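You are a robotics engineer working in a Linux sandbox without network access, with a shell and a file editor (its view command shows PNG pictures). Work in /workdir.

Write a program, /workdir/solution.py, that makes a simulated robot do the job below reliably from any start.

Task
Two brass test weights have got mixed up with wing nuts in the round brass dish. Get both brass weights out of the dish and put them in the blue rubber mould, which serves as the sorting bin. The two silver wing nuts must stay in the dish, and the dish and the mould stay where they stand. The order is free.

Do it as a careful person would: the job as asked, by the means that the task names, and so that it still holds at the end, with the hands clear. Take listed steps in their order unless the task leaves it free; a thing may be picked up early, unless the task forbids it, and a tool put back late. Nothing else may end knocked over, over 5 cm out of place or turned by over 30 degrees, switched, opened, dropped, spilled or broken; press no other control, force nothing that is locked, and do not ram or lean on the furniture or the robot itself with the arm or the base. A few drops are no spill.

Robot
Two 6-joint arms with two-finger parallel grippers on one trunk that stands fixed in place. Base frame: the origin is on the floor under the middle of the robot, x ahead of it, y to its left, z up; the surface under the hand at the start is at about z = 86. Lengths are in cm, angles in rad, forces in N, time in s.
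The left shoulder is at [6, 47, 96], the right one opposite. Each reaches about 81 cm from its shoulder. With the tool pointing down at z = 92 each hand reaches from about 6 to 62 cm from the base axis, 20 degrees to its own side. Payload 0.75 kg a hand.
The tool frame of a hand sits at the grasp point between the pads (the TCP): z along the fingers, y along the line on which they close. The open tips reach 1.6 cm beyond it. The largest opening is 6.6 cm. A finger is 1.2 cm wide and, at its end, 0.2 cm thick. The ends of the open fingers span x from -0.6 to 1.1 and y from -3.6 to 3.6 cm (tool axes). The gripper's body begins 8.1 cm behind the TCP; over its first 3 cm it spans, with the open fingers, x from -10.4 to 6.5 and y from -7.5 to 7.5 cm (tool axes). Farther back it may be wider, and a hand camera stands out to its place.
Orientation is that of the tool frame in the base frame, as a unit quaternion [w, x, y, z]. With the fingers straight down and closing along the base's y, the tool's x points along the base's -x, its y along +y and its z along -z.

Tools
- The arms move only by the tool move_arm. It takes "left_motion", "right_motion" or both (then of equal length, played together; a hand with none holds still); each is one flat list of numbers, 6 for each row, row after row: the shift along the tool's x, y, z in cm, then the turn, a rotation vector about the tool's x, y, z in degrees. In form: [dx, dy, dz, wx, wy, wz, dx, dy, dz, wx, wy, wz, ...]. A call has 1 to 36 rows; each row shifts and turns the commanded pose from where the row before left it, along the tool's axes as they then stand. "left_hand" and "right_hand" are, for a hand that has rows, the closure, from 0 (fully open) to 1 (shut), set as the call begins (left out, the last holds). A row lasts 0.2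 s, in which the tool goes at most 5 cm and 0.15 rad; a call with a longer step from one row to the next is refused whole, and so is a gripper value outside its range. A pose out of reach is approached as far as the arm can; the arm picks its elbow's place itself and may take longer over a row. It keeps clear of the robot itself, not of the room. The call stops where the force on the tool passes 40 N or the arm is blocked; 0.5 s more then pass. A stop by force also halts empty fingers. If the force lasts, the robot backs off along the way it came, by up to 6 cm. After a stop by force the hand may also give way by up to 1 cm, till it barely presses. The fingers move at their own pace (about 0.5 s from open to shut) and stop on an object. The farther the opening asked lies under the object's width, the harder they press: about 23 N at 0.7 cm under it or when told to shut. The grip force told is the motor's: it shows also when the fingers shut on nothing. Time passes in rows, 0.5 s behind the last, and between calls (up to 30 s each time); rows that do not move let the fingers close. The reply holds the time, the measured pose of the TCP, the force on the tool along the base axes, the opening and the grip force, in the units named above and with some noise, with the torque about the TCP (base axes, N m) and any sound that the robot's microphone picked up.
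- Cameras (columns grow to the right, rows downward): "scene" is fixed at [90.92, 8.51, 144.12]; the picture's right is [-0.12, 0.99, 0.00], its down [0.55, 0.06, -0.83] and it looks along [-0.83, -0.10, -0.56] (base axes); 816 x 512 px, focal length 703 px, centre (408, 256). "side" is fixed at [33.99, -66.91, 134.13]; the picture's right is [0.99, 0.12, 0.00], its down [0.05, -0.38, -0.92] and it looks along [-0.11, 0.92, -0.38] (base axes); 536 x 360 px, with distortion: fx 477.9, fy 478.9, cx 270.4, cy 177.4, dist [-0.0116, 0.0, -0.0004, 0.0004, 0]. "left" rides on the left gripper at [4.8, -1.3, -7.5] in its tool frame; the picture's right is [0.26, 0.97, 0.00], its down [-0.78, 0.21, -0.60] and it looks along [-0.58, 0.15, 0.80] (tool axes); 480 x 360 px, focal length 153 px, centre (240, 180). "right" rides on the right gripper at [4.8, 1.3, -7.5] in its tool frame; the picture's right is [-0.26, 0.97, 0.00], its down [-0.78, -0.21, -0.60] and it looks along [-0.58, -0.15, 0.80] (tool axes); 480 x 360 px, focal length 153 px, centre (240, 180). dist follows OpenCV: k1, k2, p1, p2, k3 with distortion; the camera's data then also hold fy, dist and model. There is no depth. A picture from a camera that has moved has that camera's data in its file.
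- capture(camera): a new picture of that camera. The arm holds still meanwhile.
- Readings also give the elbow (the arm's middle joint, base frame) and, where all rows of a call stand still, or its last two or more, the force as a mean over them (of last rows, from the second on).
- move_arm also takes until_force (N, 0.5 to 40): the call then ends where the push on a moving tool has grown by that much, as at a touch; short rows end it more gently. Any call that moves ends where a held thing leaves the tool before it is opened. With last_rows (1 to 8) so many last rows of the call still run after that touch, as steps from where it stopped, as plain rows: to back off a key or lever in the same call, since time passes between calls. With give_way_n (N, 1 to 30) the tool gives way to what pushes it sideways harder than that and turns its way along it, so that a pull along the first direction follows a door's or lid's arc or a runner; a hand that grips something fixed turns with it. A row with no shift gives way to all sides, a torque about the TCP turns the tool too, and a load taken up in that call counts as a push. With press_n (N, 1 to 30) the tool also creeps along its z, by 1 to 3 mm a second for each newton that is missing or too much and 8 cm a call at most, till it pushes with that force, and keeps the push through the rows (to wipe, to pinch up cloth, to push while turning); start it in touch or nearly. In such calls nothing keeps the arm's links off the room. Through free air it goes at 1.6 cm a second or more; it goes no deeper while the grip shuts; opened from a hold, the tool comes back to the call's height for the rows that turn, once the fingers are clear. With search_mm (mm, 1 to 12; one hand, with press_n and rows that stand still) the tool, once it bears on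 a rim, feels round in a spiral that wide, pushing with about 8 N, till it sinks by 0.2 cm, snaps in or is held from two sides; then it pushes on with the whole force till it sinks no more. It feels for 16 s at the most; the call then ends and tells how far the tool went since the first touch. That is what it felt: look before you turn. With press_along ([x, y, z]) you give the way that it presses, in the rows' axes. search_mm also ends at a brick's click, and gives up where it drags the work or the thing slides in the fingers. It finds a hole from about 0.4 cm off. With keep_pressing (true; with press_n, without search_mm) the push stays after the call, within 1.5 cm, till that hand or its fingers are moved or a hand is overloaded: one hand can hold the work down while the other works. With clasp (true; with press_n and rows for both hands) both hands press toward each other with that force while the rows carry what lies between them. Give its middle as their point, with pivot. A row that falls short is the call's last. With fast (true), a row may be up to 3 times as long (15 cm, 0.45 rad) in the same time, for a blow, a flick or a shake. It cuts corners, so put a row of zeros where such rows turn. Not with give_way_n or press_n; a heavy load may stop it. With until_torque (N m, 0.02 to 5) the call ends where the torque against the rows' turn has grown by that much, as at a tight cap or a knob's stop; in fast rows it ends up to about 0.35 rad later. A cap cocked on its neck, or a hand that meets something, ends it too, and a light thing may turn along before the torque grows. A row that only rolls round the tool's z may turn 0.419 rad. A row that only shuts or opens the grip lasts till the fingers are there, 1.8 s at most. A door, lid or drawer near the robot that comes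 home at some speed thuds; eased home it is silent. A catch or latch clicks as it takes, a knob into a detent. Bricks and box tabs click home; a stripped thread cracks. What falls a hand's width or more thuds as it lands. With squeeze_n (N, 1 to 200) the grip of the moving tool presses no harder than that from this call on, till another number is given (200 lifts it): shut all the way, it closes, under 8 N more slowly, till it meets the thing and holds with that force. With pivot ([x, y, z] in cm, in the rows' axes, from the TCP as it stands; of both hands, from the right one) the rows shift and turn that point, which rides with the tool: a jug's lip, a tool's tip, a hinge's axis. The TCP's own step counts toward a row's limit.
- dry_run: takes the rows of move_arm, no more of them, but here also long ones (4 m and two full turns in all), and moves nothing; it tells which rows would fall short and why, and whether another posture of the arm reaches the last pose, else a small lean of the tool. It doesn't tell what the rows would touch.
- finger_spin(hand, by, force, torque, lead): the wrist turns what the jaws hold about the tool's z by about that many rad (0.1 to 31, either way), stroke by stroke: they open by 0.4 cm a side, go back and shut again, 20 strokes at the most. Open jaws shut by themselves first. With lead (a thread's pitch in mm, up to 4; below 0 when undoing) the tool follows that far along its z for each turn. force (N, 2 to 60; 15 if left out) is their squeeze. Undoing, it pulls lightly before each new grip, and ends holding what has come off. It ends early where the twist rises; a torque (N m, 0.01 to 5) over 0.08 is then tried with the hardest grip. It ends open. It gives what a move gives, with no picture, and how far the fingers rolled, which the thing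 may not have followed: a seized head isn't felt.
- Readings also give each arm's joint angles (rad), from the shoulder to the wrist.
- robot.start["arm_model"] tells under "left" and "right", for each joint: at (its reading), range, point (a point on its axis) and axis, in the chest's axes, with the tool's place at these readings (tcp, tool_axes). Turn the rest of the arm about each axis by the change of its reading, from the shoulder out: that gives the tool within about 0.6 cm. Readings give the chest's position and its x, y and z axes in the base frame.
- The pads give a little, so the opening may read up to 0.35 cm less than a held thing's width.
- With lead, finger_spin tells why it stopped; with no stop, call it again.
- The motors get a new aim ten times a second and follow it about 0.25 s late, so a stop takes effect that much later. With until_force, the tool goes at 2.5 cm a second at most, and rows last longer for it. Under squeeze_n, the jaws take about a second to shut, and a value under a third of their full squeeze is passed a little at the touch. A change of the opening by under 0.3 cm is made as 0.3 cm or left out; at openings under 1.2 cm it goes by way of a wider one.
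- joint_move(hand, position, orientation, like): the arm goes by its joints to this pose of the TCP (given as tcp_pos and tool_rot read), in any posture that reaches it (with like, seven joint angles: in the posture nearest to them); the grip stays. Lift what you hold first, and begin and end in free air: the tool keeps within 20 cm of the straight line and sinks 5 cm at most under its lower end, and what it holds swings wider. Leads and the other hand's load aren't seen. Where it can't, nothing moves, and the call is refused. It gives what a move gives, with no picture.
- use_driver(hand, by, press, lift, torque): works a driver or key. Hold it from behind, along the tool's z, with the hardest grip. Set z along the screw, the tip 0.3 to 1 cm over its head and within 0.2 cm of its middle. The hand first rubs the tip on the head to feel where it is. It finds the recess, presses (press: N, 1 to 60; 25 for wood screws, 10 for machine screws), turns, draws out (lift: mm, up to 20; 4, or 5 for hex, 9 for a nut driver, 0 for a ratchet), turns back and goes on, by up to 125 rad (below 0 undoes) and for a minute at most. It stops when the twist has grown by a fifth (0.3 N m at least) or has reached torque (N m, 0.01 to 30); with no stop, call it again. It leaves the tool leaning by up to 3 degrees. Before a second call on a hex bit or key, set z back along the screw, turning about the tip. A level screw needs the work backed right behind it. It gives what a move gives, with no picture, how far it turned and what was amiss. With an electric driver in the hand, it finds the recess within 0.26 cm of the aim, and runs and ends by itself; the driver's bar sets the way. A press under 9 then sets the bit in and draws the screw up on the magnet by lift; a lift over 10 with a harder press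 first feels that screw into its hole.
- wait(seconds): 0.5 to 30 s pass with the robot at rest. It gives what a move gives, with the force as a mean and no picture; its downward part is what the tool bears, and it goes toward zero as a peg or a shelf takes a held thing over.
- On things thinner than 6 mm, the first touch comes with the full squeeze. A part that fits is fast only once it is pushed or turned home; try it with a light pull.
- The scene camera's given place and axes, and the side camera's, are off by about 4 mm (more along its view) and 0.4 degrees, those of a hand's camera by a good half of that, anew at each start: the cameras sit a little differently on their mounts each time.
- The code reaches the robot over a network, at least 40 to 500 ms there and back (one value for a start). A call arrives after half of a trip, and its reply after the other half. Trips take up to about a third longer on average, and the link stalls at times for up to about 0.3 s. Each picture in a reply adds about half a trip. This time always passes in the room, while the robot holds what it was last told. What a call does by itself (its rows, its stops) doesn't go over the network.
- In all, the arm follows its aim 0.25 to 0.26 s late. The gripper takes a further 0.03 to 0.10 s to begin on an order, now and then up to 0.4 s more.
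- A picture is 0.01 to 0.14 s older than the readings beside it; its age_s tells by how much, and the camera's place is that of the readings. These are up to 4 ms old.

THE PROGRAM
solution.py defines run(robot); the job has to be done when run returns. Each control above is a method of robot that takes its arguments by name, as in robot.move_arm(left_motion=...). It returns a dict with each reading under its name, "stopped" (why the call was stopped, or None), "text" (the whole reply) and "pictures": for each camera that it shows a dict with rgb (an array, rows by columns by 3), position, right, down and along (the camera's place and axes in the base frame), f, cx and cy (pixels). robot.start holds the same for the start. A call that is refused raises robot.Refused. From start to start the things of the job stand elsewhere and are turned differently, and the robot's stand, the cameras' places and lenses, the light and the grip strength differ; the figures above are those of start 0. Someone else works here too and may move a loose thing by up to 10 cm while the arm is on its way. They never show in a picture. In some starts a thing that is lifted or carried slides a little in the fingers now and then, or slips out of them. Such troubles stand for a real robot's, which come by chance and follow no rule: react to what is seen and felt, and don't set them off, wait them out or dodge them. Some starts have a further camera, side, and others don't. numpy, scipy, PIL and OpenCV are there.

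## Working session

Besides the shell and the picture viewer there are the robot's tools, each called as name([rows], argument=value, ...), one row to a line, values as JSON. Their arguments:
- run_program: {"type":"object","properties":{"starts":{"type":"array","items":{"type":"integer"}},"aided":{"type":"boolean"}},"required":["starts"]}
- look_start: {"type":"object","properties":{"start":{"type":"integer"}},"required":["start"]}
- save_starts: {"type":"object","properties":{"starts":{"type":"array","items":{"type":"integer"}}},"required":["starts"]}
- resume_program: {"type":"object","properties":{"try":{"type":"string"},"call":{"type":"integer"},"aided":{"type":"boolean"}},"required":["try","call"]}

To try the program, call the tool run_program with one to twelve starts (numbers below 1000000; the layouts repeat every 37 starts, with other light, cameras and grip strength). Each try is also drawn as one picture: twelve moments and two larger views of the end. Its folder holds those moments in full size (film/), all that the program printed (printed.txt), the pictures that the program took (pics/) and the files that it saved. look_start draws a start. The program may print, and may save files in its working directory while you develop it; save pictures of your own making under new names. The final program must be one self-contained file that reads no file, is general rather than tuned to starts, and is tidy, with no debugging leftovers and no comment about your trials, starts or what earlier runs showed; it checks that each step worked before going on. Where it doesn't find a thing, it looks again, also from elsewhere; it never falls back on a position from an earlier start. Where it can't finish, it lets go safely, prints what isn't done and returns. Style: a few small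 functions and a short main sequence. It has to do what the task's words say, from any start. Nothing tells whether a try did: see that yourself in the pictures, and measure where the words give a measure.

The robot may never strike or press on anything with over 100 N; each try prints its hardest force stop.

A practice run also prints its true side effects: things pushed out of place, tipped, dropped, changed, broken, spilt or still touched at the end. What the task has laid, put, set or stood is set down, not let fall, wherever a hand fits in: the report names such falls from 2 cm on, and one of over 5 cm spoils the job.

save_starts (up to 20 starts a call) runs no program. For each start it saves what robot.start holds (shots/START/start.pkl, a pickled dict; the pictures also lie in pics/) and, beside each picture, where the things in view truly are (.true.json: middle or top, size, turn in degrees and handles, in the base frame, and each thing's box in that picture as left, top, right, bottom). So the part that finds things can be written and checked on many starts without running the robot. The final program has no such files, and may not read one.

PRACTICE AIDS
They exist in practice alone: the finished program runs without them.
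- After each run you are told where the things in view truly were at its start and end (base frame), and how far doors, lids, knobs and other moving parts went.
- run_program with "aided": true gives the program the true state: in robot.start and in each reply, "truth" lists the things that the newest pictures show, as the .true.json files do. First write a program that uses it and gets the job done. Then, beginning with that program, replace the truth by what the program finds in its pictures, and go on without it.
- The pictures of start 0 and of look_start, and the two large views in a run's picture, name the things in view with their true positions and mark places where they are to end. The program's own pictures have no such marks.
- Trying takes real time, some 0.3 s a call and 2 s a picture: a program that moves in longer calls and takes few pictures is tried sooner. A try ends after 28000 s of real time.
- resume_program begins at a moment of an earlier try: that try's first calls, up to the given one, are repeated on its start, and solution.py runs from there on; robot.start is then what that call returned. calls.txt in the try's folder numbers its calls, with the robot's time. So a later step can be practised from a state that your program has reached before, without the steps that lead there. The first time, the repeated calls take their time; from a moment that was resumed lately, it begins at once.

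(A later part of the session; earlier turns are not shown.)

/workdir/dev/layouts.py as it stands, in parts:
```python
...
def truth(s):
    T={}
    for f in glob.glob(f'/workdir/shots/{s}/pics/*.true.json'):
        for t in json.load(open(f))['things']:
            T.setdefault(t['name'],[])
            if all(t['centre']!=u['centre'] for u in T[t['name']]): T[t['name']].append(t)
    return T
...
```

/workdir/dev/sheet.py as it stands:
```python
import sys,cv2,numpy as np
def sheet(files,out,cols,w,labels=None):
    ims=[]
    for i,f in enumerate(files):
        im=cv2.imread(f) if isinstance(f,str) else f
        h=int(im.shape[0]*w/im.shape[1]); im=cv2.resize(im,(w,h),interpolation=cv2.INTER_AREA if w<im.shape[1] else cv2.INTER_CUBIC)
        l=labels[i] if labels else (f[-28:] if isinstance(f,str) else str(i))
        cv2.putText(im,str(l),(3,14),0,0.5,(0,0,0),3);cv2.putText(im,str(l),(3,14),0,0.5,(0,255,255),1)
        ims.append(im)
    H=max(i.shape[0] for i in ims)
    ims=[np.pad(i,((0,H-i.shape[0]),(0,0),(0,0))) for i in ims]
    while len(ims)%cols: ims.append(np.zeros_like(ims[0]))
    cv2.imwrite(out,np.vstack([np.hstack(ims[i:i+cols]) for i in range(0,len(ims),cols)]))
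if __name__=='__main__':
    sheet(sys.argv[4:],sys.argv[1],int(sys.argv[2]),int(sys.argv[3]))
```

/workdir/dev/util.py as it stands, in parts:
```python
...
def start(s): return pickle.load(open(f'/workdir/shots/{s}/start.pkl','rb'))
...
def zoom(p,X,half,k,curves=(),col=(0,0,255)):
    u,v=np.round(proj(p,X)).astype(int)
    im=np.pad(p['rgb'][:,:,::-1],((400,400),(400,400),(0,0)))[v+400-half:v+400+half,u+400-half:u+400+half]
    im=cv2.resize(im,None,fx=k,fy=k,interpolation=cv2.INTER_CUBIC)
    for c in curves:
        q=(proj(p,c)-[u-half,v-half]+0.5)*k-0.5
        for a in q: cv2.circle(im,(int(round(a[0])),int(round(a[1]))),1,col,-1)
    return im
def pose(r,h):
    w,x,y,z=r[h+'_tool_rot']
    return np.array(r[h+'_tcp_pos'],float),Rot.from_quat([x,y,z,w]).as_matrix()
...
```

View /workdir/dev/a.png

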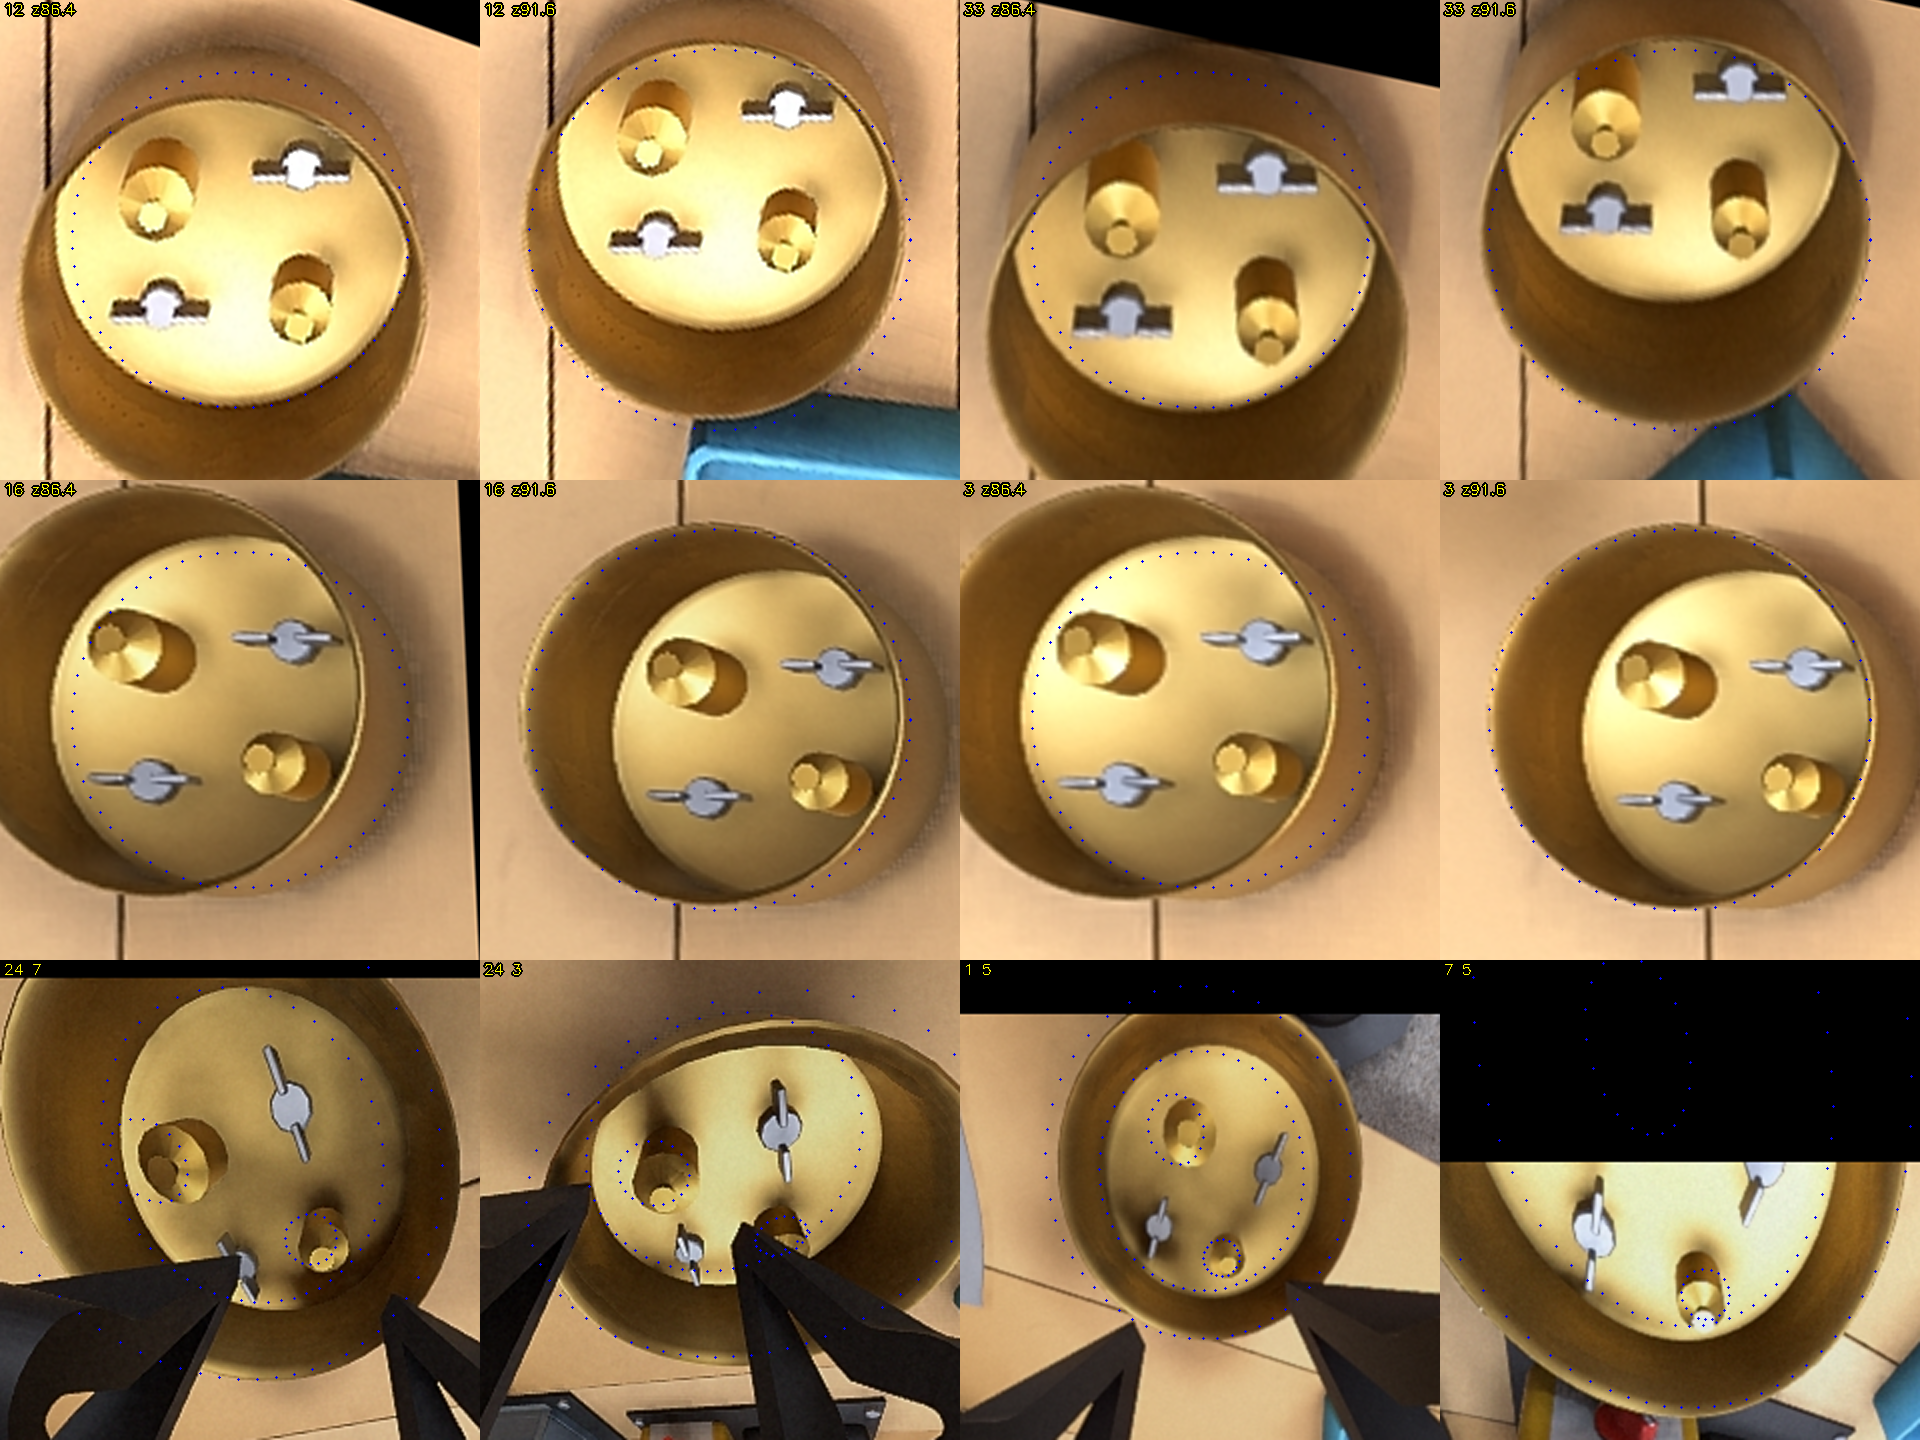

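```bash
cd /workdir/dev; cat > perc.py <<'E'
import copy
import cv2
import numpy as np
from scipy.spatial.transform import Rotation

BENCH = 86.0
UP = np.array([0.0, 0.0, 1.0])
DISH_RIM_R, DISH_RIM_Z, DISH_FLOOR_R, DISH_FLOOR_Z = 6.8, 91.6, 6.35, 86.4
MOULD_HALF, MOULD_WALL, MOULD_CORNER, MOULD_TOP = np.array([6.5, 3.75]), 0.5, 1.0, 91.0
WEIGHTS = {"large": (1.3, 2.5, 3.6), "small": (1.1, 2.1, 3.2)}
BLURS = (5.0, 3.0, 1.6, 0.7)

def unit(v):
    return v / (np.linalg.norm(v, axis=-1, keepdims=True) + 1e-9)

def dot(a, b):
    return (a * b).sum(-1)

def vec(x, y, z):
    return np.stack(np.broadcast_arrays(x, y, z), -1).astype(float)

def heading(angle):
    return vec(np.cos(angle), np.sin(angle), 0)

class View:
    def __init__(self, picture, tcp=None):
        self.rgb, self.f = picture["rgb"], picture["f"]
        self.centre = complex(picture["cx"] - 0.5, picture["cy"] - 0.5)
        if "dist" in picture:
            lens = np.array([[self.f, 0, picture["cx"]], [0, picture["fy"], picture["cy"]], [0, 0, 1]])
            ideal = lens.copy(); ideal[1, 1] = self.f
            self.rgb = cv2.undistort(self.rgb, lens, np.array(picture["dist"], float), None, ideal)
        self.eye = np.array(picture["position"], float)
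        self.axes = np.array([picture["right"], picture["down"], picture["along"]], float)
        self.tcp = tcp
        light = cv2.GaussianBlur(np.log(self.rgb.astype(np.float32) + 25), (0, 0), 0.8)
        slope = (cv2.Sobel(light, -1, 1, 0) + 1j * cv2.Sobel(light, -1, 0, 1)) / 8
        size = np.sqrt((abs(slope) ** 2).sum(-1))
        field = (slope ** 2).sum(-1) / (size + 1e-4) / (cv2.GaussianBlur(size, (0, 0), 3) + 0.02)
        field = np.dstack([field.real, field.imag]).astype(np.float32)
        self.edges = [cv2.GaussianBlur(field, (0, 0), b) * np.sqrt(1 + b * b / 2) for b in BLURS]
        self.hsv = cv2.cvtColor(cv2.GaussianBlur(self.rgb, (0, 0), 1).astype(np.float32) / 255, cv2.COLOR_RGB2HSV)
        hue, sat, val = self.hsv.transpose(2, 0, 1)
        self.blue = ((abs(hue - 200) < 17) & (sat > 0.35) & (val > 0.15)).astype(np.float32)
        self.brass = ((abs(hue - 40) < 16) & (sat > 0.6) & (val > 0.1)).astype(np.float32)

    def levelled(self, fix):
        turn = Rotation.from_rotvec(vec(fix[..., 1], fix[..., 2], 0)).as_matrix()
        view = copy.copy(self)
        view.eye = self.tcp + turn @ (self.eye - self.tcp) + fix[..., :1] * UP
        view.axes = self.axes @ np.swapaxes(turn, -1, -2)
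        if fix.ndim > 1:
            view.eye = view.eye[:, None]
        return view

    def project(self, points):
        local = (points - self.eye) @ np.swapaxes(self.axes, -1, -2)
        depth = np.maximum(local[..., 2], 1e-3)
        return self.centre + self.f * (local[..., 0] + 1j * local[..., 1]) / depth

    def sample(self, image, pixels):
        x, y = (np.clip(part, -9, 9999).astype(np.float32) for part in (pixels.real, pixels.imag))
        return cv2.remap(image, x, y, cv2.INTER_LINEAR)

    def fit(self, outline, blur):
        points, tangents, visible = outline
        pixels = self.project(points)
        along = self.project(points + 0.01 * tangents) - pixels
        along = (along / (abs(along) + 1e-9)) ** 2
        field = self.sample(self.edges[blur], pixels)
        return (-(field[..., 0] * along.real + field[..., 1] * along.imag) * visible).mean(-1)

def join(*parts):
    points, tangents, visible = zip(*[np.broadcast_arrays(p, t, np.asarray(v)[..., None]) for p, t, v in parts])
    return np.concatenate(points, -2), np.concatenate(tangents, -2), np.concatenate(visible, -2)[..., 0]

def through_rim(points, eye, dish):
    crossing = points + (eye - points) * ((DISH_RIM_Z - points[..., 2]) / (eye - points)[..., 2])[..., None]
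    return np.linalg.norm(crossing[..., :2] - dish, axis=-1) < DISH_RIM_R - 0.1

def dish_outline(pose, eye):
    out = heading(np.linspace(0, 2 * np.pi, 48, endpoint=False))
    around = np.cross(UP, out)
    middle = vec(pose[:, :1], pose[:, 1:2], 0)
    floor = middle + DISH_FLOOR_R * out + DISH_FLOOR_Z * UP
    return join((middle + DISH_RIM_R * out + DISH_RIM_Z * UP, around, True),
                (floor, around, through_rim(floor, eye, middle[..., :2])))

def mould_outline(pose, eye):
    long, short = heading(pose[:, 2:3]), heading(pose[:, 2:3] + np.pi / 2)
    middle = vec(pose[:, :1], pose[:, 1:2], 0)
    parts = []
    for out, along, reach, length, count in ((short, long, *MOULD_HALF[::-1], 10), (long, short, *MOULD_HALF, 6)):
        steps = np.linspace(-1, 1, count)[:, None] * (length - MOULD_CORNER)
        for side in (-1, 1):
            foot = middle + side * reach * out + steps * along + BENCH * UP
            top = foot + (MOULD_TOP - BENCH) * UP
            facing = dot(side * out, eye - foot) > 0
            parts += [(top, along, True), (foot, along, facing), (top - side * MOULD_WALL * out, along, True)]
    return join(*parts)

def weight_outline(foot, axis, size, eye):
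    radius, body, height = WEIGHTS[size]
    foot, axis = foot[:, None], axis[..., None, :]
    across = unit(np.cross(axis, eye - foot))
    near = np.cross(across, axis)
    angles = np.linspace(0, 2 * np.pi, 24, endpoint=False)[:, None]
    out = np.cos(angles) * near + np.sin(angles) * across
    around = np.cross(axis, out)
    base, shoulder = foot + radius * out, foot + radius * out + body * axis
    facing = dot(out, eye - base) > 0
    knob = foot + 0.5 * out[:, ::2] + height * axis
    parts = [(base, around, facing | (dot(axis, eye - base) < 0)),
             (shoulder, around, facing | (dot(axis + 0.55 * out, eye - shoulder) > 0)),
             (knob, around[:, ::2], dot(axis, eye - knob) > 0)]
    cosine = np.minimum(radius / dot(near, eye - foot), 1)[..., None]
    steps = np.linspace(0.15, 0.85, 5)[:, None] * body
    for side in (-1, 1):
        edge = foot + radius * (cosine * near + side * np.sqrt(1 - cosine ** 2) * across)
        parts.append((edge + steps * axis, axis, cosine[..., 0] < 0.5))
    return join(*parts)

def refine(score, guess, spread, blurs=(1, 1, 2, 2, 2, 3, 3, 3, 3, 3), count=400):
    rng = np.random.default_rng(0)
    mean, cov = np.array(guess, float), np.diag(np.square(spread))
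    for blur in blurs:
        tries = rng.multivariate_normal(mean, cov, count)
        tries[0] = mean
        values = score(tries, blur)
        best = tries[np.argsort(-values)[:count // 12]]
        cov = 0.25 * cov + np.cov(best.T)
        mean = best.mean(0)
    return mean, score(mean[None], blurs[-1])[0]

def grid(*ranges):
    return np.stack(np.meshgrid(*[np.arange(*r) for r in ranges]), -1).reshape(-1, len(ranges))

def peaks(score, places, blur, count, apart):
    values = np.concatenate([score(places[i:i + 2000], blur) for i in range(0, len(places), 2000)])
    found = []
    while len(found) < count and np.isfinite(values.max()):
        found.append(places[values.argmax()])
        values[np.linalg.norm(places[:, :2] - found[-1][:2], axis=1) < apart] = -np.inf
    return found
E
cat > t1.py <<'E'
from util import *
from perc import *
import time
np.set_printoptions(precision=2,suppress=True,linewidth=200)
ims=[];L=[]
for s in (0,1,2,7,10,24):
    D=pickle.load(open(f'../runs/005_start{s}/log.pkl','rb'));T=truth(s)
    W={k:np.array(T[n][0]['centre'][:2]) for k,n in(('large','large test weight'),('small','middle test weight'))}
    c=(W['large']+W['small'])/2;B=np.r_[T['soap mould'][0]['centre'][:2],np.radians(T['soap mould'][0]['yaw'])]
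    caps=[e for e in D['log'] if e['kind']=='cap' and e['hand']!='scene']
    for i,e in enumerate(caps):
        h=e['hand'];p=e['r']['pictures'][h];tcp,R=pose(e['r'],h);v=View(p,tcp)
        outl,g,sp=(dish_outline,c,[1,1]) if e['tag']=='dish' else (mould_outline,B,[1,1,.08])
        def score(x,b):
            u=v.levelled(x[:,:3]);return u.fit(outl(x[:,3:],u.eye),b)-0.004*((x[:,:3]/[.6,.07,.07])**2).sum(1)
        t=time.time();x,val=refine(score,np.r_[0,0,0,g],[.6,.06,.06]+sp,blurs=(0,0,0,1,1,1,2,2,2,3,3,3,3,3,3),count=600);t=time.time()-t
        u=v.levelled(x[:3]);o=f"{s} {i:2d} {h[0]} z{tcp[2]:6.1f} pitch{np.degrees(np.arccos(-R[2,2])):3.0f} dz {x[0]:5.2f} rot {np.degrees(x[1:3])} d {x[3:5]-g[:2]} {val:.2f}"
        cv=[outl(x[None,3:],u.eye)]
        if e['tag']=='dish':
            for k in W:
                def sc(y,b):
                    P,Tn,V=weight_outline(vec(y[:,0],y[:,1],DISH_FLOOR_Z),UP,k,u.eye)
                    return u.fit((P,Tn,V&through_rim(P,u.eye,x[3:5])),b)
                y,vv=refine(sc,W[k]-c+x[3:5],[.3,.3],blurs=(2,2,3,3,3,3),count=200)
                o+=f" {k} {y-x[3:5]-(W[k]-c)} {vv:.2f}";cv.append(weight_outline(vec(y[:1],y[1:2],DISH_FLOOR_Z),UP,k,u.eye))
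        else: o+=f' yaw {np.degrees(x[5]-g[2]):.1f}'
        print(o)
        if i in(1,3,6,10) and s in (0,2,10,24):
            q=dict(p);q['position']=u.eye;q['right'],q['down'],q['along']=u.axes;q['cx']-=.5;q['cy']-=.5
            ims.append(zoom(q,np.r_[x[3:5],88],80,3,[P[0][V[0]>0] for P,_,V in cv],(255,0,255)));L.append(f'{s} {i}')
print(t)
sheet(ims,'a.png',4,480,L)
E
python3 t1.py
```

```text
Traceback (most recent call last):
  File "/workdir/dev/t1.py", line 12, in <module>
    h=e['hand'];p=e['r']['pictures'][h];tcp,R=pose(e['r'],h);v=View(p,tcp)
                                              ~~~~^^^^^^^^^^
  File "/workdir/dev/util.py", line 22, in pose
    w,x,y,z=r[h+'_tool_rot']
            ~^^^^^^^^^^^^^^^
KeyError: 'right_tool_rot'
```

View /workdir/dev/a.png

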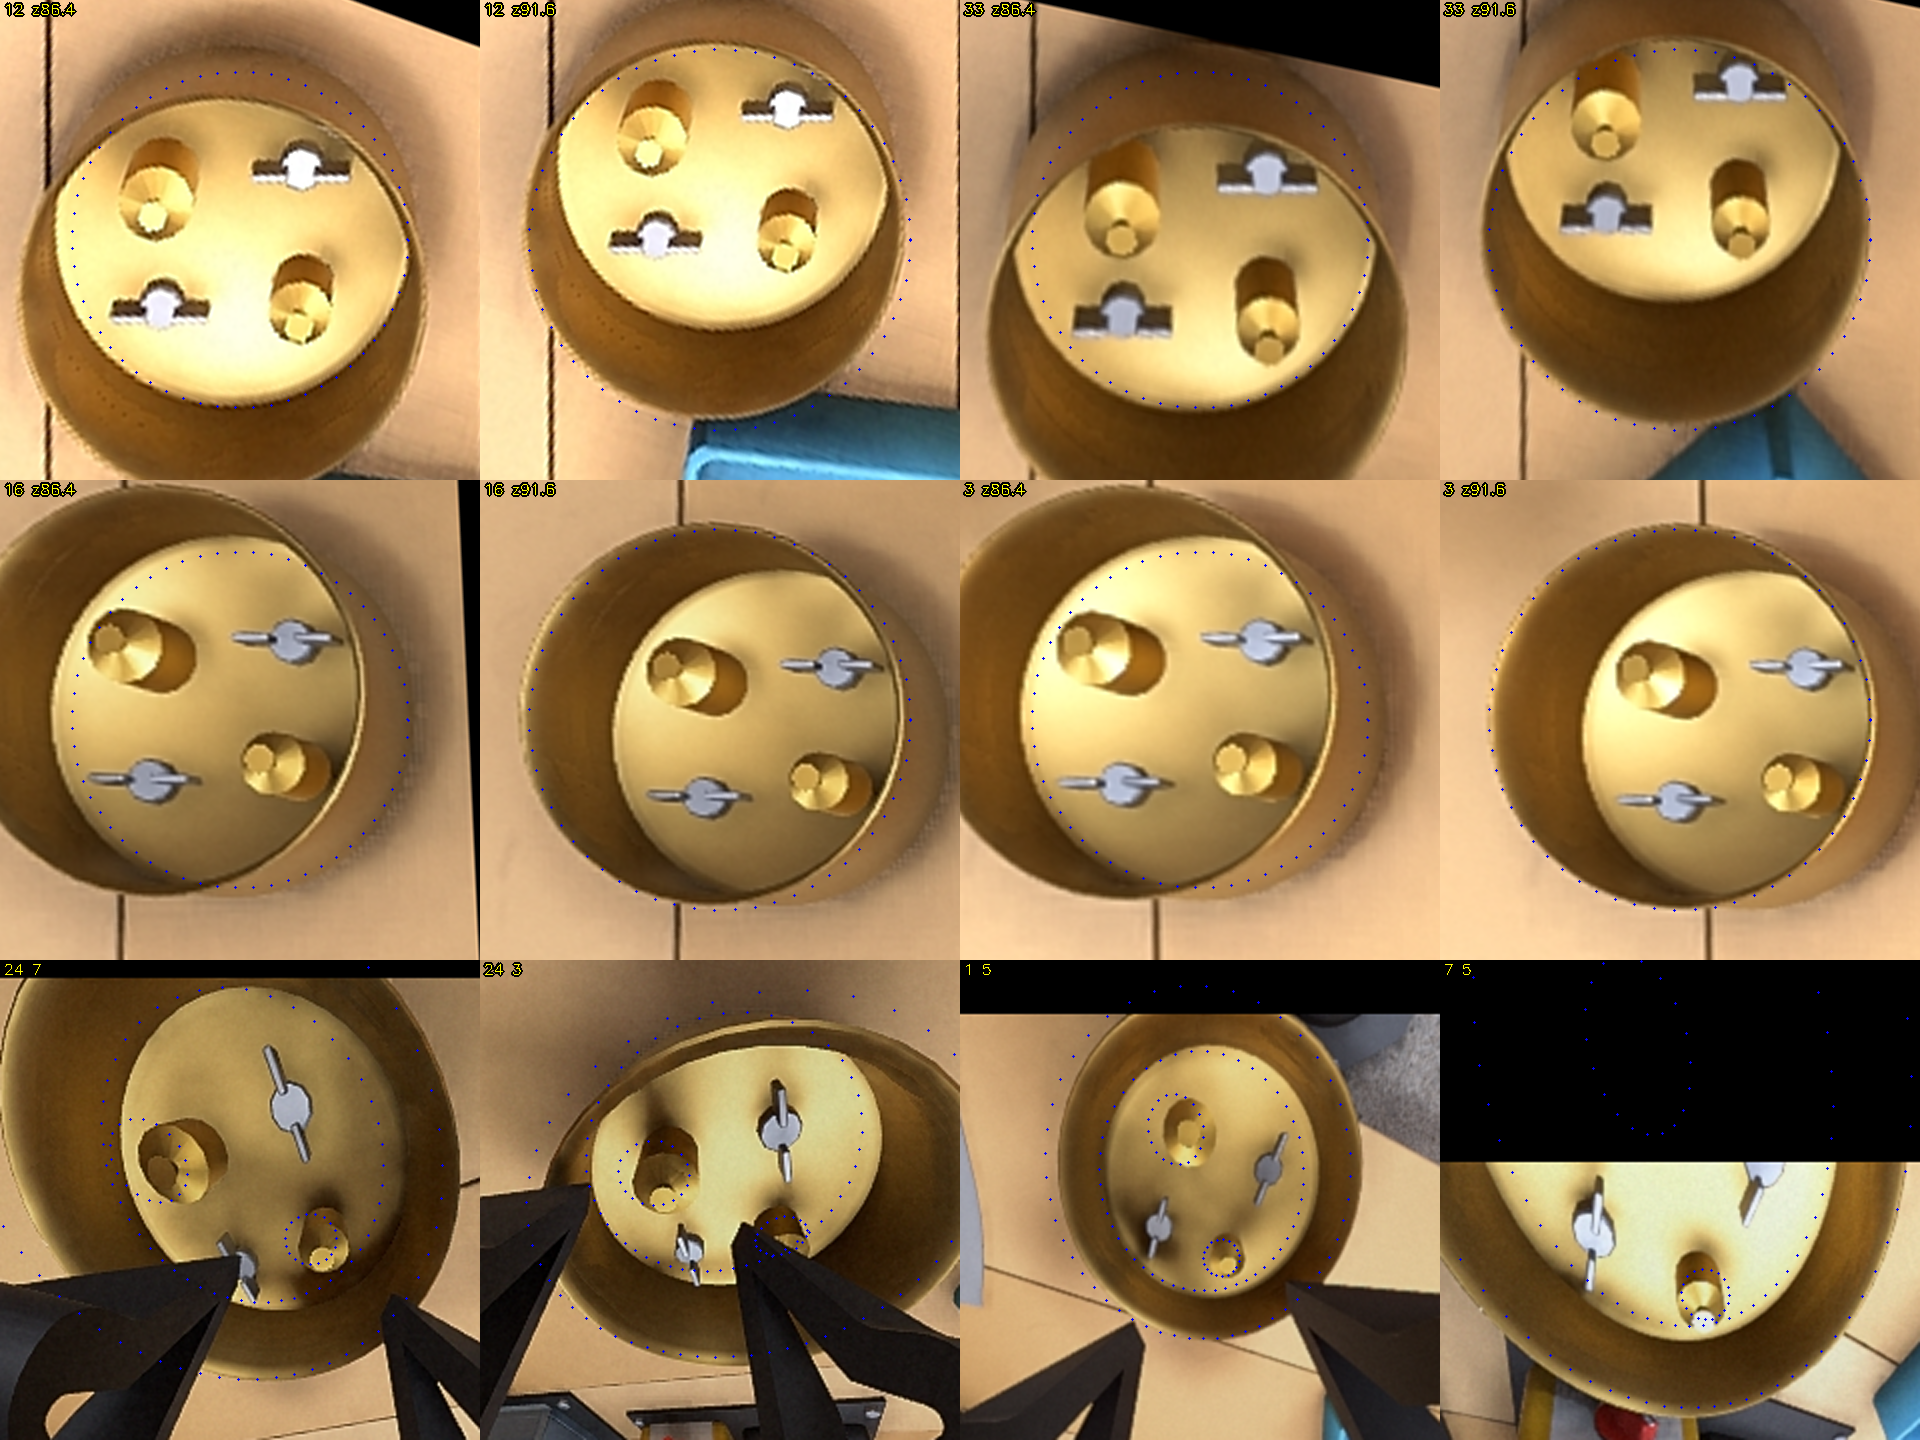

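```bash
cd /workdir/dev; cat >> util.py <<'E'
def campose(st,h,p):
    ax=lambda q:np.array([q['right'],q['down'],q['along']])
    t0,R0=pose(st,h);p0=st['pictures'][h]
    R=Rot.from_matrix(ax(p).T@ax(p0)@R0).as_matrix()
    return p['position']-R@R0.T@(p0['position']-t0),R
E
sed -i "s/tcp,R=pose(e\['r'\],h)/tcp,R=campose(D['start'],h,p)/" t1.py; python3 t1.py
```

```text
0  0 r z 105.3 pitch  8 dz  0.27 rot [-5.82  0.79] d [-1.12 -0.82] 1.51 large [0.02 0.34] 0.68 small [ 0.34 -0.15] 0.69
0  1 r z 100.3 pitch  8 dz  0.37 rot [-6.31  1.97] d [-1.24 -0.87] 1.10 large [0.2  0.45] 0.80 small [ 0.45 -0.14] 0.81
0  2 r z  96.3 pitch 13 dz -0.21 rot [-4.14 -1.23] d [-0.5  -0.36] 1.00 large [-0.08  0.3 ] 1.01 small [ 0.26 -0.25] 0.84
0  3 r z  94.3 pitch 14 dz -0.11 rot [-4.7  -1.82] d [-0.22 -0.54] 0.86 large [-0.21  0.36] 0.91 small [ 0.16 -0.23] 0.85
0  4 r z  98.0 pitch 13 dz  0.11 rot [-4.94 -0.86] d [-0.36 -0.61] 0.92 large [-0.11  0.34] 0.83 small [ 0.25 -0.19] 0.88
0  5 r z 100.1 pitch  2 dz -0.29 rot [-3.66 -0.78] d [-0.73  0.01] 1.37 large [-0.09  0.27] 0.56 small [-0.53 -1.13] 0.36
0  6 r z  97.5 pitch  3 dz -0.11 rot [-0.17 -1.81] d [-0.57  0.82] 1.06 large [-0.12  0.06] 0.60 small [ 0.26 -0.33] 0.59
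0  7 r z  93.4 pitch  2 dz -0.03 rot [ 3.32 -3.21] d [-0.34  1.15] 0.82 large [-0.23 -0.32] 0.34 small [ 0.13 -0.58] 0.71
0  8 r z  97.5 pitch  1 dz -0.32 rot [-3.84 -1.23] d [-0.57 -0.03] 1.24 large [-0.1   0.31] 0.63 small [ 0.23 -0.19] 0.45
0  9 l z 105.1 pitch  8 dz  0.24 rot [2.41 1.82] d [-0.51  0.06] 1.11 yaw -2.4
0 10 l z 100.7 pitch 11 dz  0.15 rot [2.46 2.2 ] d [-0.26  0.06] 0.98 yaw -2.0
0 11 l z  97.2 pitch  4 dz  0.13 rot [2.27 1.51] d [-0.15 -0.01] 0.86 yaw -2.5
0 12 l z  94.6 pitch  4 dz  0.30 rot [2.12 6.09] d [-0.72 -0.04] 0.79 yaw -1.9
0 13 l z  97.6 pitch  2 dz -0.09 rot [ 2.84 -6.98] d [ 1.28 -0.03] 0.68 yaw -4.1
1  0 r z 105.4 pitch  8 dz  0.66 rot [-3.79  4.24] d [-1.08 -0.57] 1.53 large [0.13 0.15] 0.71 small [ 0.19 -0.11] 0.68
1  1 r z 100.7 pitch  6 dz  0.69 rot [-3.36  4.37] d [-0.87 -0.22] 1.20 large [0.2  0.17] 0.83 small [ 0.21 -0.08] 0.77
1  2 r z  96.1 pitch 13 dz  0.35 rot [-2.73  5.75] d [-1.13  0.08] 0.91 large [0.49 0.26] 0.86 small [ 0.34 -0.05] 0.95
1  3 r z  94.0 pitch 15 dz  0.03 rot [-2.3   1.18] d [-0.19  0.18] 0.83 large [-0.01  0.18] 1.02 small [-0.   -0.05] 0.96
1  4 r z  97.9 pitch 14 dz  0.81 rot [-5.76  9.  ] d [-2.1 -0.7] 0.90 large [0.22 0.16] 0.58 small [0.54 0.07] 0.88
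1  5 r z 100.1 pitch  3 dz  0.20 rot [0.25 2.01] d [-0.54  0.73] 1.48 large [0.12 0.01] 0.67 small [ 0.2  -0.19] 0.70
1  6 r z  95.2 pitch 12 dz -0.08 rot [-1.62  0.45] d [-0.2   0.38] 1.06 large [-0.07  0.16] 0.54 small [ 0.03 -0.08] 0.79
1  7 r z  93.7 pitch 13 dz  0.01 rot [-0.99 -1.31] d [0.12 0.48] 1.02 large [-0.28  0.12] 0.34 small [-0.09 -0.09] 0.81
1  8 r z  97.0 pitch 12 dz -0.07 rot [-2.45  0.25] d [-0.09  0.15] 1.25 large [-0.07  0.21] 0.63 small [ 0.04 -0.04] 0.95
1  9 l z 105.0 pitch 30 dz  1.06 rot [-1.14  1.94] d [ 0.13 -0.  ] 1.06 yaw -1.3
1 10 l z 100.5 pitch 34 dz  0.91 rot [-1.09  2.02] d [ 0.15 -0.02] 0.79 yaw -2.1
1 11 l z  97.2 pitch 33 dz  0.93 rot [-1.66  2.46] d [ 0.09 -0.27] 0.83 yaw -1.3
1 12 l z  94.7 pitch 33 dz  0.96 rot [-1.62  3.2 ] d [ 0.05 -0.35] 0.78 yaw -1.6
1 13 l z  96.8 pitch 31 dz  1.05 rot [ 0.22 -0.53] d [0.95 0.09] 0.87 yaw -3.5
2  0 r z 105.1 pitch 18 dz -0.11 rot [-0.96  1.56] d [-0.16 -0.64] 1.51 large [0.07 0.08] 0.94 small [0.04 0.06] 0.78
2  1 r z 100.3 pitch 13 dz  0.20 rot [-3.46  6.45] d [-1.51 -1.32] 1.20 large [0.66 0.43] 0.63 small [0.35 0.18] 0.83
2  2 r z  97.6 pitch 12 dz -0.12 rot [-1.04  1.3 ] d [ 0.07 -0.47] 1.21 large [0.06 0.08] 0.96 small [-0.03  0.05] 1.05
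2  3 r z  94.2 pitch 12 dz -0.31 rot [-0.24  0.96] d [ 0.05 -0.32] 0.88 large [0.04 0.09] 1.10 small [-0.07  0.04] 1.09
2  4 r z  96.7 pitch 10 dz -0.19 rot [-0.43  0.43] d [ 0.4  -0.33] 0.97 large [-0.16  0.02] 0.94 small [-0.15  0.03] 0.97
2  5 r z 100.2 pitch 31 dz  0.27 rot [1.67 0.15] d [0.33 0.53] 0.99 large [2.24 1.48] 0.19 small [-0.09 -0.27] 1.06
2  6 r z  97.2 pitch 30 dz  0.39 rot [ 4.91 -3.93] d [1.39 1.31] 0.99 large [0.   2.18] 0.18 small [-0.46 -0.51] 0.82
2  7 r z  93.9 pitch 30 dz  0.04 rot [ 4.96 -3.29] d [0.84 0.84] 0.92 large [0.32 1.24] 0.15 small [-0.42 -0.47] 0.97
2  8 r z  96.7 pitch 29 dz -0.19 rot [-0.43 -0.07] d [ 0.11 -0.47] 1.07 large [-0.08  0.08] 0.34 small [-0.08  0.07] 1.11
2  9 l z 105.4 pitch  8 dz  0.15 rot [ 4.11 -4.73] d [1.24 1.12] 1.00 yaw -6.2
2 10 l z 100.9 pitch 15 dz -0.16 rot [ 2.93 -4.66] d [0.95 0.89] 0.96 yaw -5.0
2 11 l z  97.3 pitch  4 dz  0.15 rot [-0.2   0.22] d [-0.    0.21] 0.93 yaw -4.3
2 12 l z  94.1 pitch  4 dz  0.23 rot [-1.45  1.28] d [-0.1   0.11] 0.84 yaw -4.2
2 13 l z  97.5 pitch  2 dz  0.22 rot [-0.05  1.15] d [-0.2   0.13] 0.84 yaw -4.4
7  0 r z 104.8 pitch 21 dz -0.41 rot [-0.26 -0.88] d [ 0.68 -0.16] 1.38 large [-0.19  0.01] 0.96 small [-0.05  0.01] 0.85
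7  1 r z 100.0 pitch 15 dz -0.42 rot [ 1.46 -0.56] d [0.48 0.18] 1.32 large [-0.19 -0.08] 1.07 small [ 0.01 -0.07] 0.91
7  2 r z  97.2 pitch 16 dz -0.39 rot [ 1.55 -0.52] d [0.43 0.19] 1.17 large [-0.18 -0.11] 1.11 small [-0.05 -0.14] 0.74
7  3 r z  93.8 pitch 15 dz -0.40 rot [-0.09  0.23] d [ 0.14 -0.23] 0.99 large [0.06 0.04] 1.04 small [ 0.04 -0.02] 0.54
7  4 r z  97.0 pitch 14 dz -0.34 rot [1.23 0.06] d [0.36 0.11] 1.06 large [-0.13 -0.1 ] 1.00 small [-0.05 -0.07] 0.54
7  5 r z  99.8 pitch 33 dz -0.28 rot [ 0.41 -4.2 ] d [1.7  0.15] 0.98 large [1.13 0.53] 0.05 small [-0.39 -0.09] 0.97
7  6 r z  96.8 pitch 32 dz -0.36 rot [ 0.27 -3.78] d [1.31 0.04] 1.00 large [0.75 0.11] 0.05 small [-0.34 -0.07] 1.01
7  7 r z  94.2 pitch 32 dz -0.38 rot [ 0.57 -4.74] d [1.38 0.12] 0.84 large [-0.79 -0.17] 0.00 small [-0.53 -0.13] 1.02
7  8 r z  96.7 pitch 31 dz -0.54 rot [-1.19 -1.19] d [ 0.55 -0.32] 1.07 large [-0.25  0.1 ] 0.52 small [-0.12  0.03] 1.09
7  9 r z 104.9 pitch 47 dz -0.61 rot [-0.8 -4.1] d [ 1.68 -0.31] 0.68 yaw 1.5
7 10 r z  99.9 pitch 50 dz -0.45 rot [1.2  0.12] d [ 0.07 -0.01] 0.65 yaw -0.2
7 11 r z  96.9 pitch 50 dz  0.07 rot [0.37 0.03] d [1.22 0.53] 0.72 yaw -0.6
7 12 r z  94.1 pitch 51 dz -0.29 rot [-2.07 -0.1 ] d [ 0.73 -0.24] 0.82 yaw -0.2
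7 13 r z  95.8 pitch 48 dz -0.32 rot [-1.92 -0.03] d [ 0.2  -0.46] 0.91 yaw 0.1
10  0 r z 105.0 pitch 34 dz -0.59 rot [-3.53  0.01] d [ 0.24 -0.2 ] 1.27 large [-0.25 -0.02] 1.01 small [-0.07 -0.05] 0.89
10  1 r z 100.7 pitch 29 dz -0.54 rot [-4.22  0.11] d [ 0.16 -0.38] 1.20 large [-0.22  0.07] 0.97 small [-0.06 -0.01] 0.92
10  2 r z  97.0 pitch 27 dz -0.68 rot [-2.3  0.7] d [-0.08  0.1 ] 0.99 large [-0.14 -0.09] 0.83 small [-0.02 -0.18] 0.91
10  3 r z  93.7 pitch 28 dz -0.71 rot [-3.29  0.27] d [-0.14 -0.2 ] 0.79 large [-0.09  0.07] 0.66 small [-0.03 -0.12] 1.04
10  4 r z  96.7 pitch 26 dz -0.76 rot [-3.23  0.4 ] d [-0.2  -0.38] 0.90 large [-0.14  0.08] 0.59 small [-0.03 -0.14] 0.90
10  5 r z  99.8 pitch 48 dz -0.35 rot [-3.62 -5.68] d [ 1.72 -0.22] 0.76 large [-0.01 -0.01] 0.00 small [-0.76  0.01] 0.65
10  6 r z  96.8 pitch 48 dz -0.33 rot [-2.33 -5.07] d [1.15 0.09] 0.73 large [ 0.83 -0.46] 0.05 small [-0.67 -0.17] 0.78
10  7 r z  94.3 pitch 49 dz -0.28 rot [-1.31 -2.35] d [0.31 0.33] 0.78 large [ 0.88 -0.97] 0.22 small [-0.25 -0.31] 1.12
10  8 r z  95.7 pitch 46 dz -0.59 rot [-3.72 -1.64] d [ 0.06 -0.27] 1.06 large [-0.58  0.1 ] 0.37 small [-0.28 -0.05] 1.06
10  9 l z 105.1 pitch 20 dz  0.61 rot [-1.99  1.47] d [0.13 0.38] 1.09 yaw 0.4
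10 10 l z 100.2 pitch 21 dz  1.10 rot [-5.74  7.14] d [-0.95 -0.95] 0.97 yaw 1.1
10 11 l z  97.7 pitch 21 dz  0.73 rot [-9.79  3.64] d [-0.24 -1.38] 0.77 yaw 0.6
10 12 l z  94.6 pitch 21 dz  0.37 rot [-12.65   4.66] d [-0.45 -1.22] 0.70 yaw 0.4
10 13 l z  96.6 pitch 18 dz  0.79 rot [-7.23  3.35] d [-0.21 -0.95] 1.01 yaw 0.1
24  0 l z 105.0 pitch  8 dz  0.87 rot [0.89 4.62] d [-0.48  1.07] 1.44 large [ 0.07 -0.1 ] 0.83 small [ 0.32 -0.18] 0.78
24  1 l z  99.9 pitch  5 dz  0.28 rot [-2.52  3.48] d [0.19 0.06] 1.49 large [0.06 0.08] 1.01 small [ 0.15 -0.12] 0.94
24  2 l z  95.1 pitch  8 dz  0.23 rot [-2.86  3.49] d [0.32 0.01] 1.31 large [0.06 0.08] 1.07 small [ 0.14 -0.11] 1.00
24  3 l z  92.5 pitch  9 dz  0.13 rot [-2.64  2.54] d [0.45 0.06] 1.15 large [0.02 0.08] 1.13 small [ 0.16 -0.15] 0.43
24  4 l z  97.1 pitch  9 dz  0.14 rot [-2.75  2.74] d [0.35 0.01] 1.18 large [0.02 0.11] 1.03 small [ 0.12 -0.14] 0.73
24  5 l z 100.2 pitch  5 dz  0.34 rot [-1.3   0.33] d [0.66 0.49] 1.61 large [-0.08  0.03] 1.13 small [ 0.17 -0.14] 0.91
24  6 l z  97.1 pitch  3 dz  0.24 rot [-1.73  0.4 ] d [0.59 0.39] 1.36 large [-0.12  0.04] 1.18 small [ 0.13 -0.16] 0.99
24  7 l z  93.9 pitch  4 dz  0.08 rot [-2.62  1.16] d [0.41 0.3 ] 1.23 large [-0.1   0.09] 1.23 small [ 0.1  -0.14] 1.12
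24  8 l z  97.1 pitch  2 dz  0.26 rot [-1.64  0.66] d [0.51 0.39] 1.36 large [-0.1   0.05] 1.18 small [ 0.16 -0.16] 1.10
24  9 l z 105.1 pitch  8 dz  0.20 rot [-4.72  1.64] d [ 0.22 -0.26] 1.10 yaw -2.1
24 10 l z 100.7 pitch 13 dz  0.14 rot [-1.89  1.3 ] d [0.31 0.46] 0.98 yaw -2.7
24 11 l z  97.2 pitch  3 dz  0.01 rot [ 1.86 -3.6 ] d [0.9  0.85] 0.90 yaw -2.8
24 12 l z  94.7 pitch  3 dz  0.16 rot [-2.52  1.05] d [0.36 0.31] 0.78 yaw -2.9
24 13 l z  97.7 pitch  2 dz  0.16 rot [-3.64  1.58] d [0.21 0.12] 0.95 yaw -3.0
0.09955811500549316
```

```bash
cd /workdir/dev; cat > t2.py <<'E'
from util import *
np.set_printoptions(precision=2,suppress=True,linewidth=200)
tips={}
ims=[]
for h in('left','right'):
    acc=[];tp=[];mounts=[]
    for s in range(37):
        st=start(s);p=st['pictures'][h];t0,R0=pose(st,h)
        mounts.append(np.r_[R0.T@(p['position']-t0),p['f'],p['cx'],p['cy']])
        g=p['rgb'].astype(np.float32).max(-1);acc.append(g)
    acc=np.array(acc);print(h,np.mean(mounts,0),np.std(mounts,0))
    med=np.median(acc,0)
    # shift of each tip region against the median silhouette
    ref=cv2.GaussianBlur((med<75).astype(np.float32),(0,0),1)
    out=[]
    for (u,v) in (((190,165),(295,138)) if h=='right' else ((185,138),(290,165))):
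        d=[]
        for g in acc:
            m=cv2.GaussianBlur((g<85).astype(np.float32),(0,0),1)
            r=cv2.matchTemplate(m[v-30:v+40,u-35:u+35],ref[v-15:v+25,u-20:u+20],cv2.TM_SQDIFF)
            k=np.unravel_index(r.argmin(),r.shape);d.append([k[1]-15,k[0]-15,r.min()])
        d=np.array(d);ok=d[:,2]<40;print('  tip',u,v,ok.sum(),d[ok].mean(0),d[ok].std(0),np.abs(d[ok]).max(0));out.append(d)
    e=np.abs(out[0][:,:2]).sum(1)+np.abs(out[1][:,:2]).sum(1)+(out[0][:,2]+out[1][:,2])/20;s=int(e.argmin());print('most central start',s,out[0][s],out[1][s])
    im=start(s)['pictures'][h]['rgb'][100:360,:,::-1];im=(255*(im/255.)**0.45).astype(np.uint8)
    ims.append(cv2.resize(im,None,fx=3,fy=3,interpolation=cv2.INTER_CUBIC))
cv2.imwrite('a.png',np.vstack(ims))
E
python3 t2.py
```

```text
left [  4.7   -1.12  -7.54 152.9  240.   180.  ] [0.03 0.02 0.02 0.   0.   0.  ]
  tip 185 138 33 [ 4.18 -0.55 11.38] [3.62 2.75 8.95] [12.    7.   39.78]
  tip 290 165 36 [-0.22 -0.78  5.14] [2.21 2.26 6.82] [ 7.    5.   27.49]
most central start 32 [2.   0.   6.04] [2.   1.   1.23]
right [  4.73   1.26  -7.55 152.9  240.   180.  ] [0.01 0.01 0.02 0.   0.   0.  ]
  tip 190 165 36 [ 0.31 -0.28  5.02] [2.47 2.19 4.85] [ 5.   5.  32.8]
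  tip 295 138 36 [-0.81 -0.14  9.29] [2.47 3.03 4.17] [ 6.    6.   25.88]
most central start 17 [0.  0.  4.6] [0.   0.   5.09]
```

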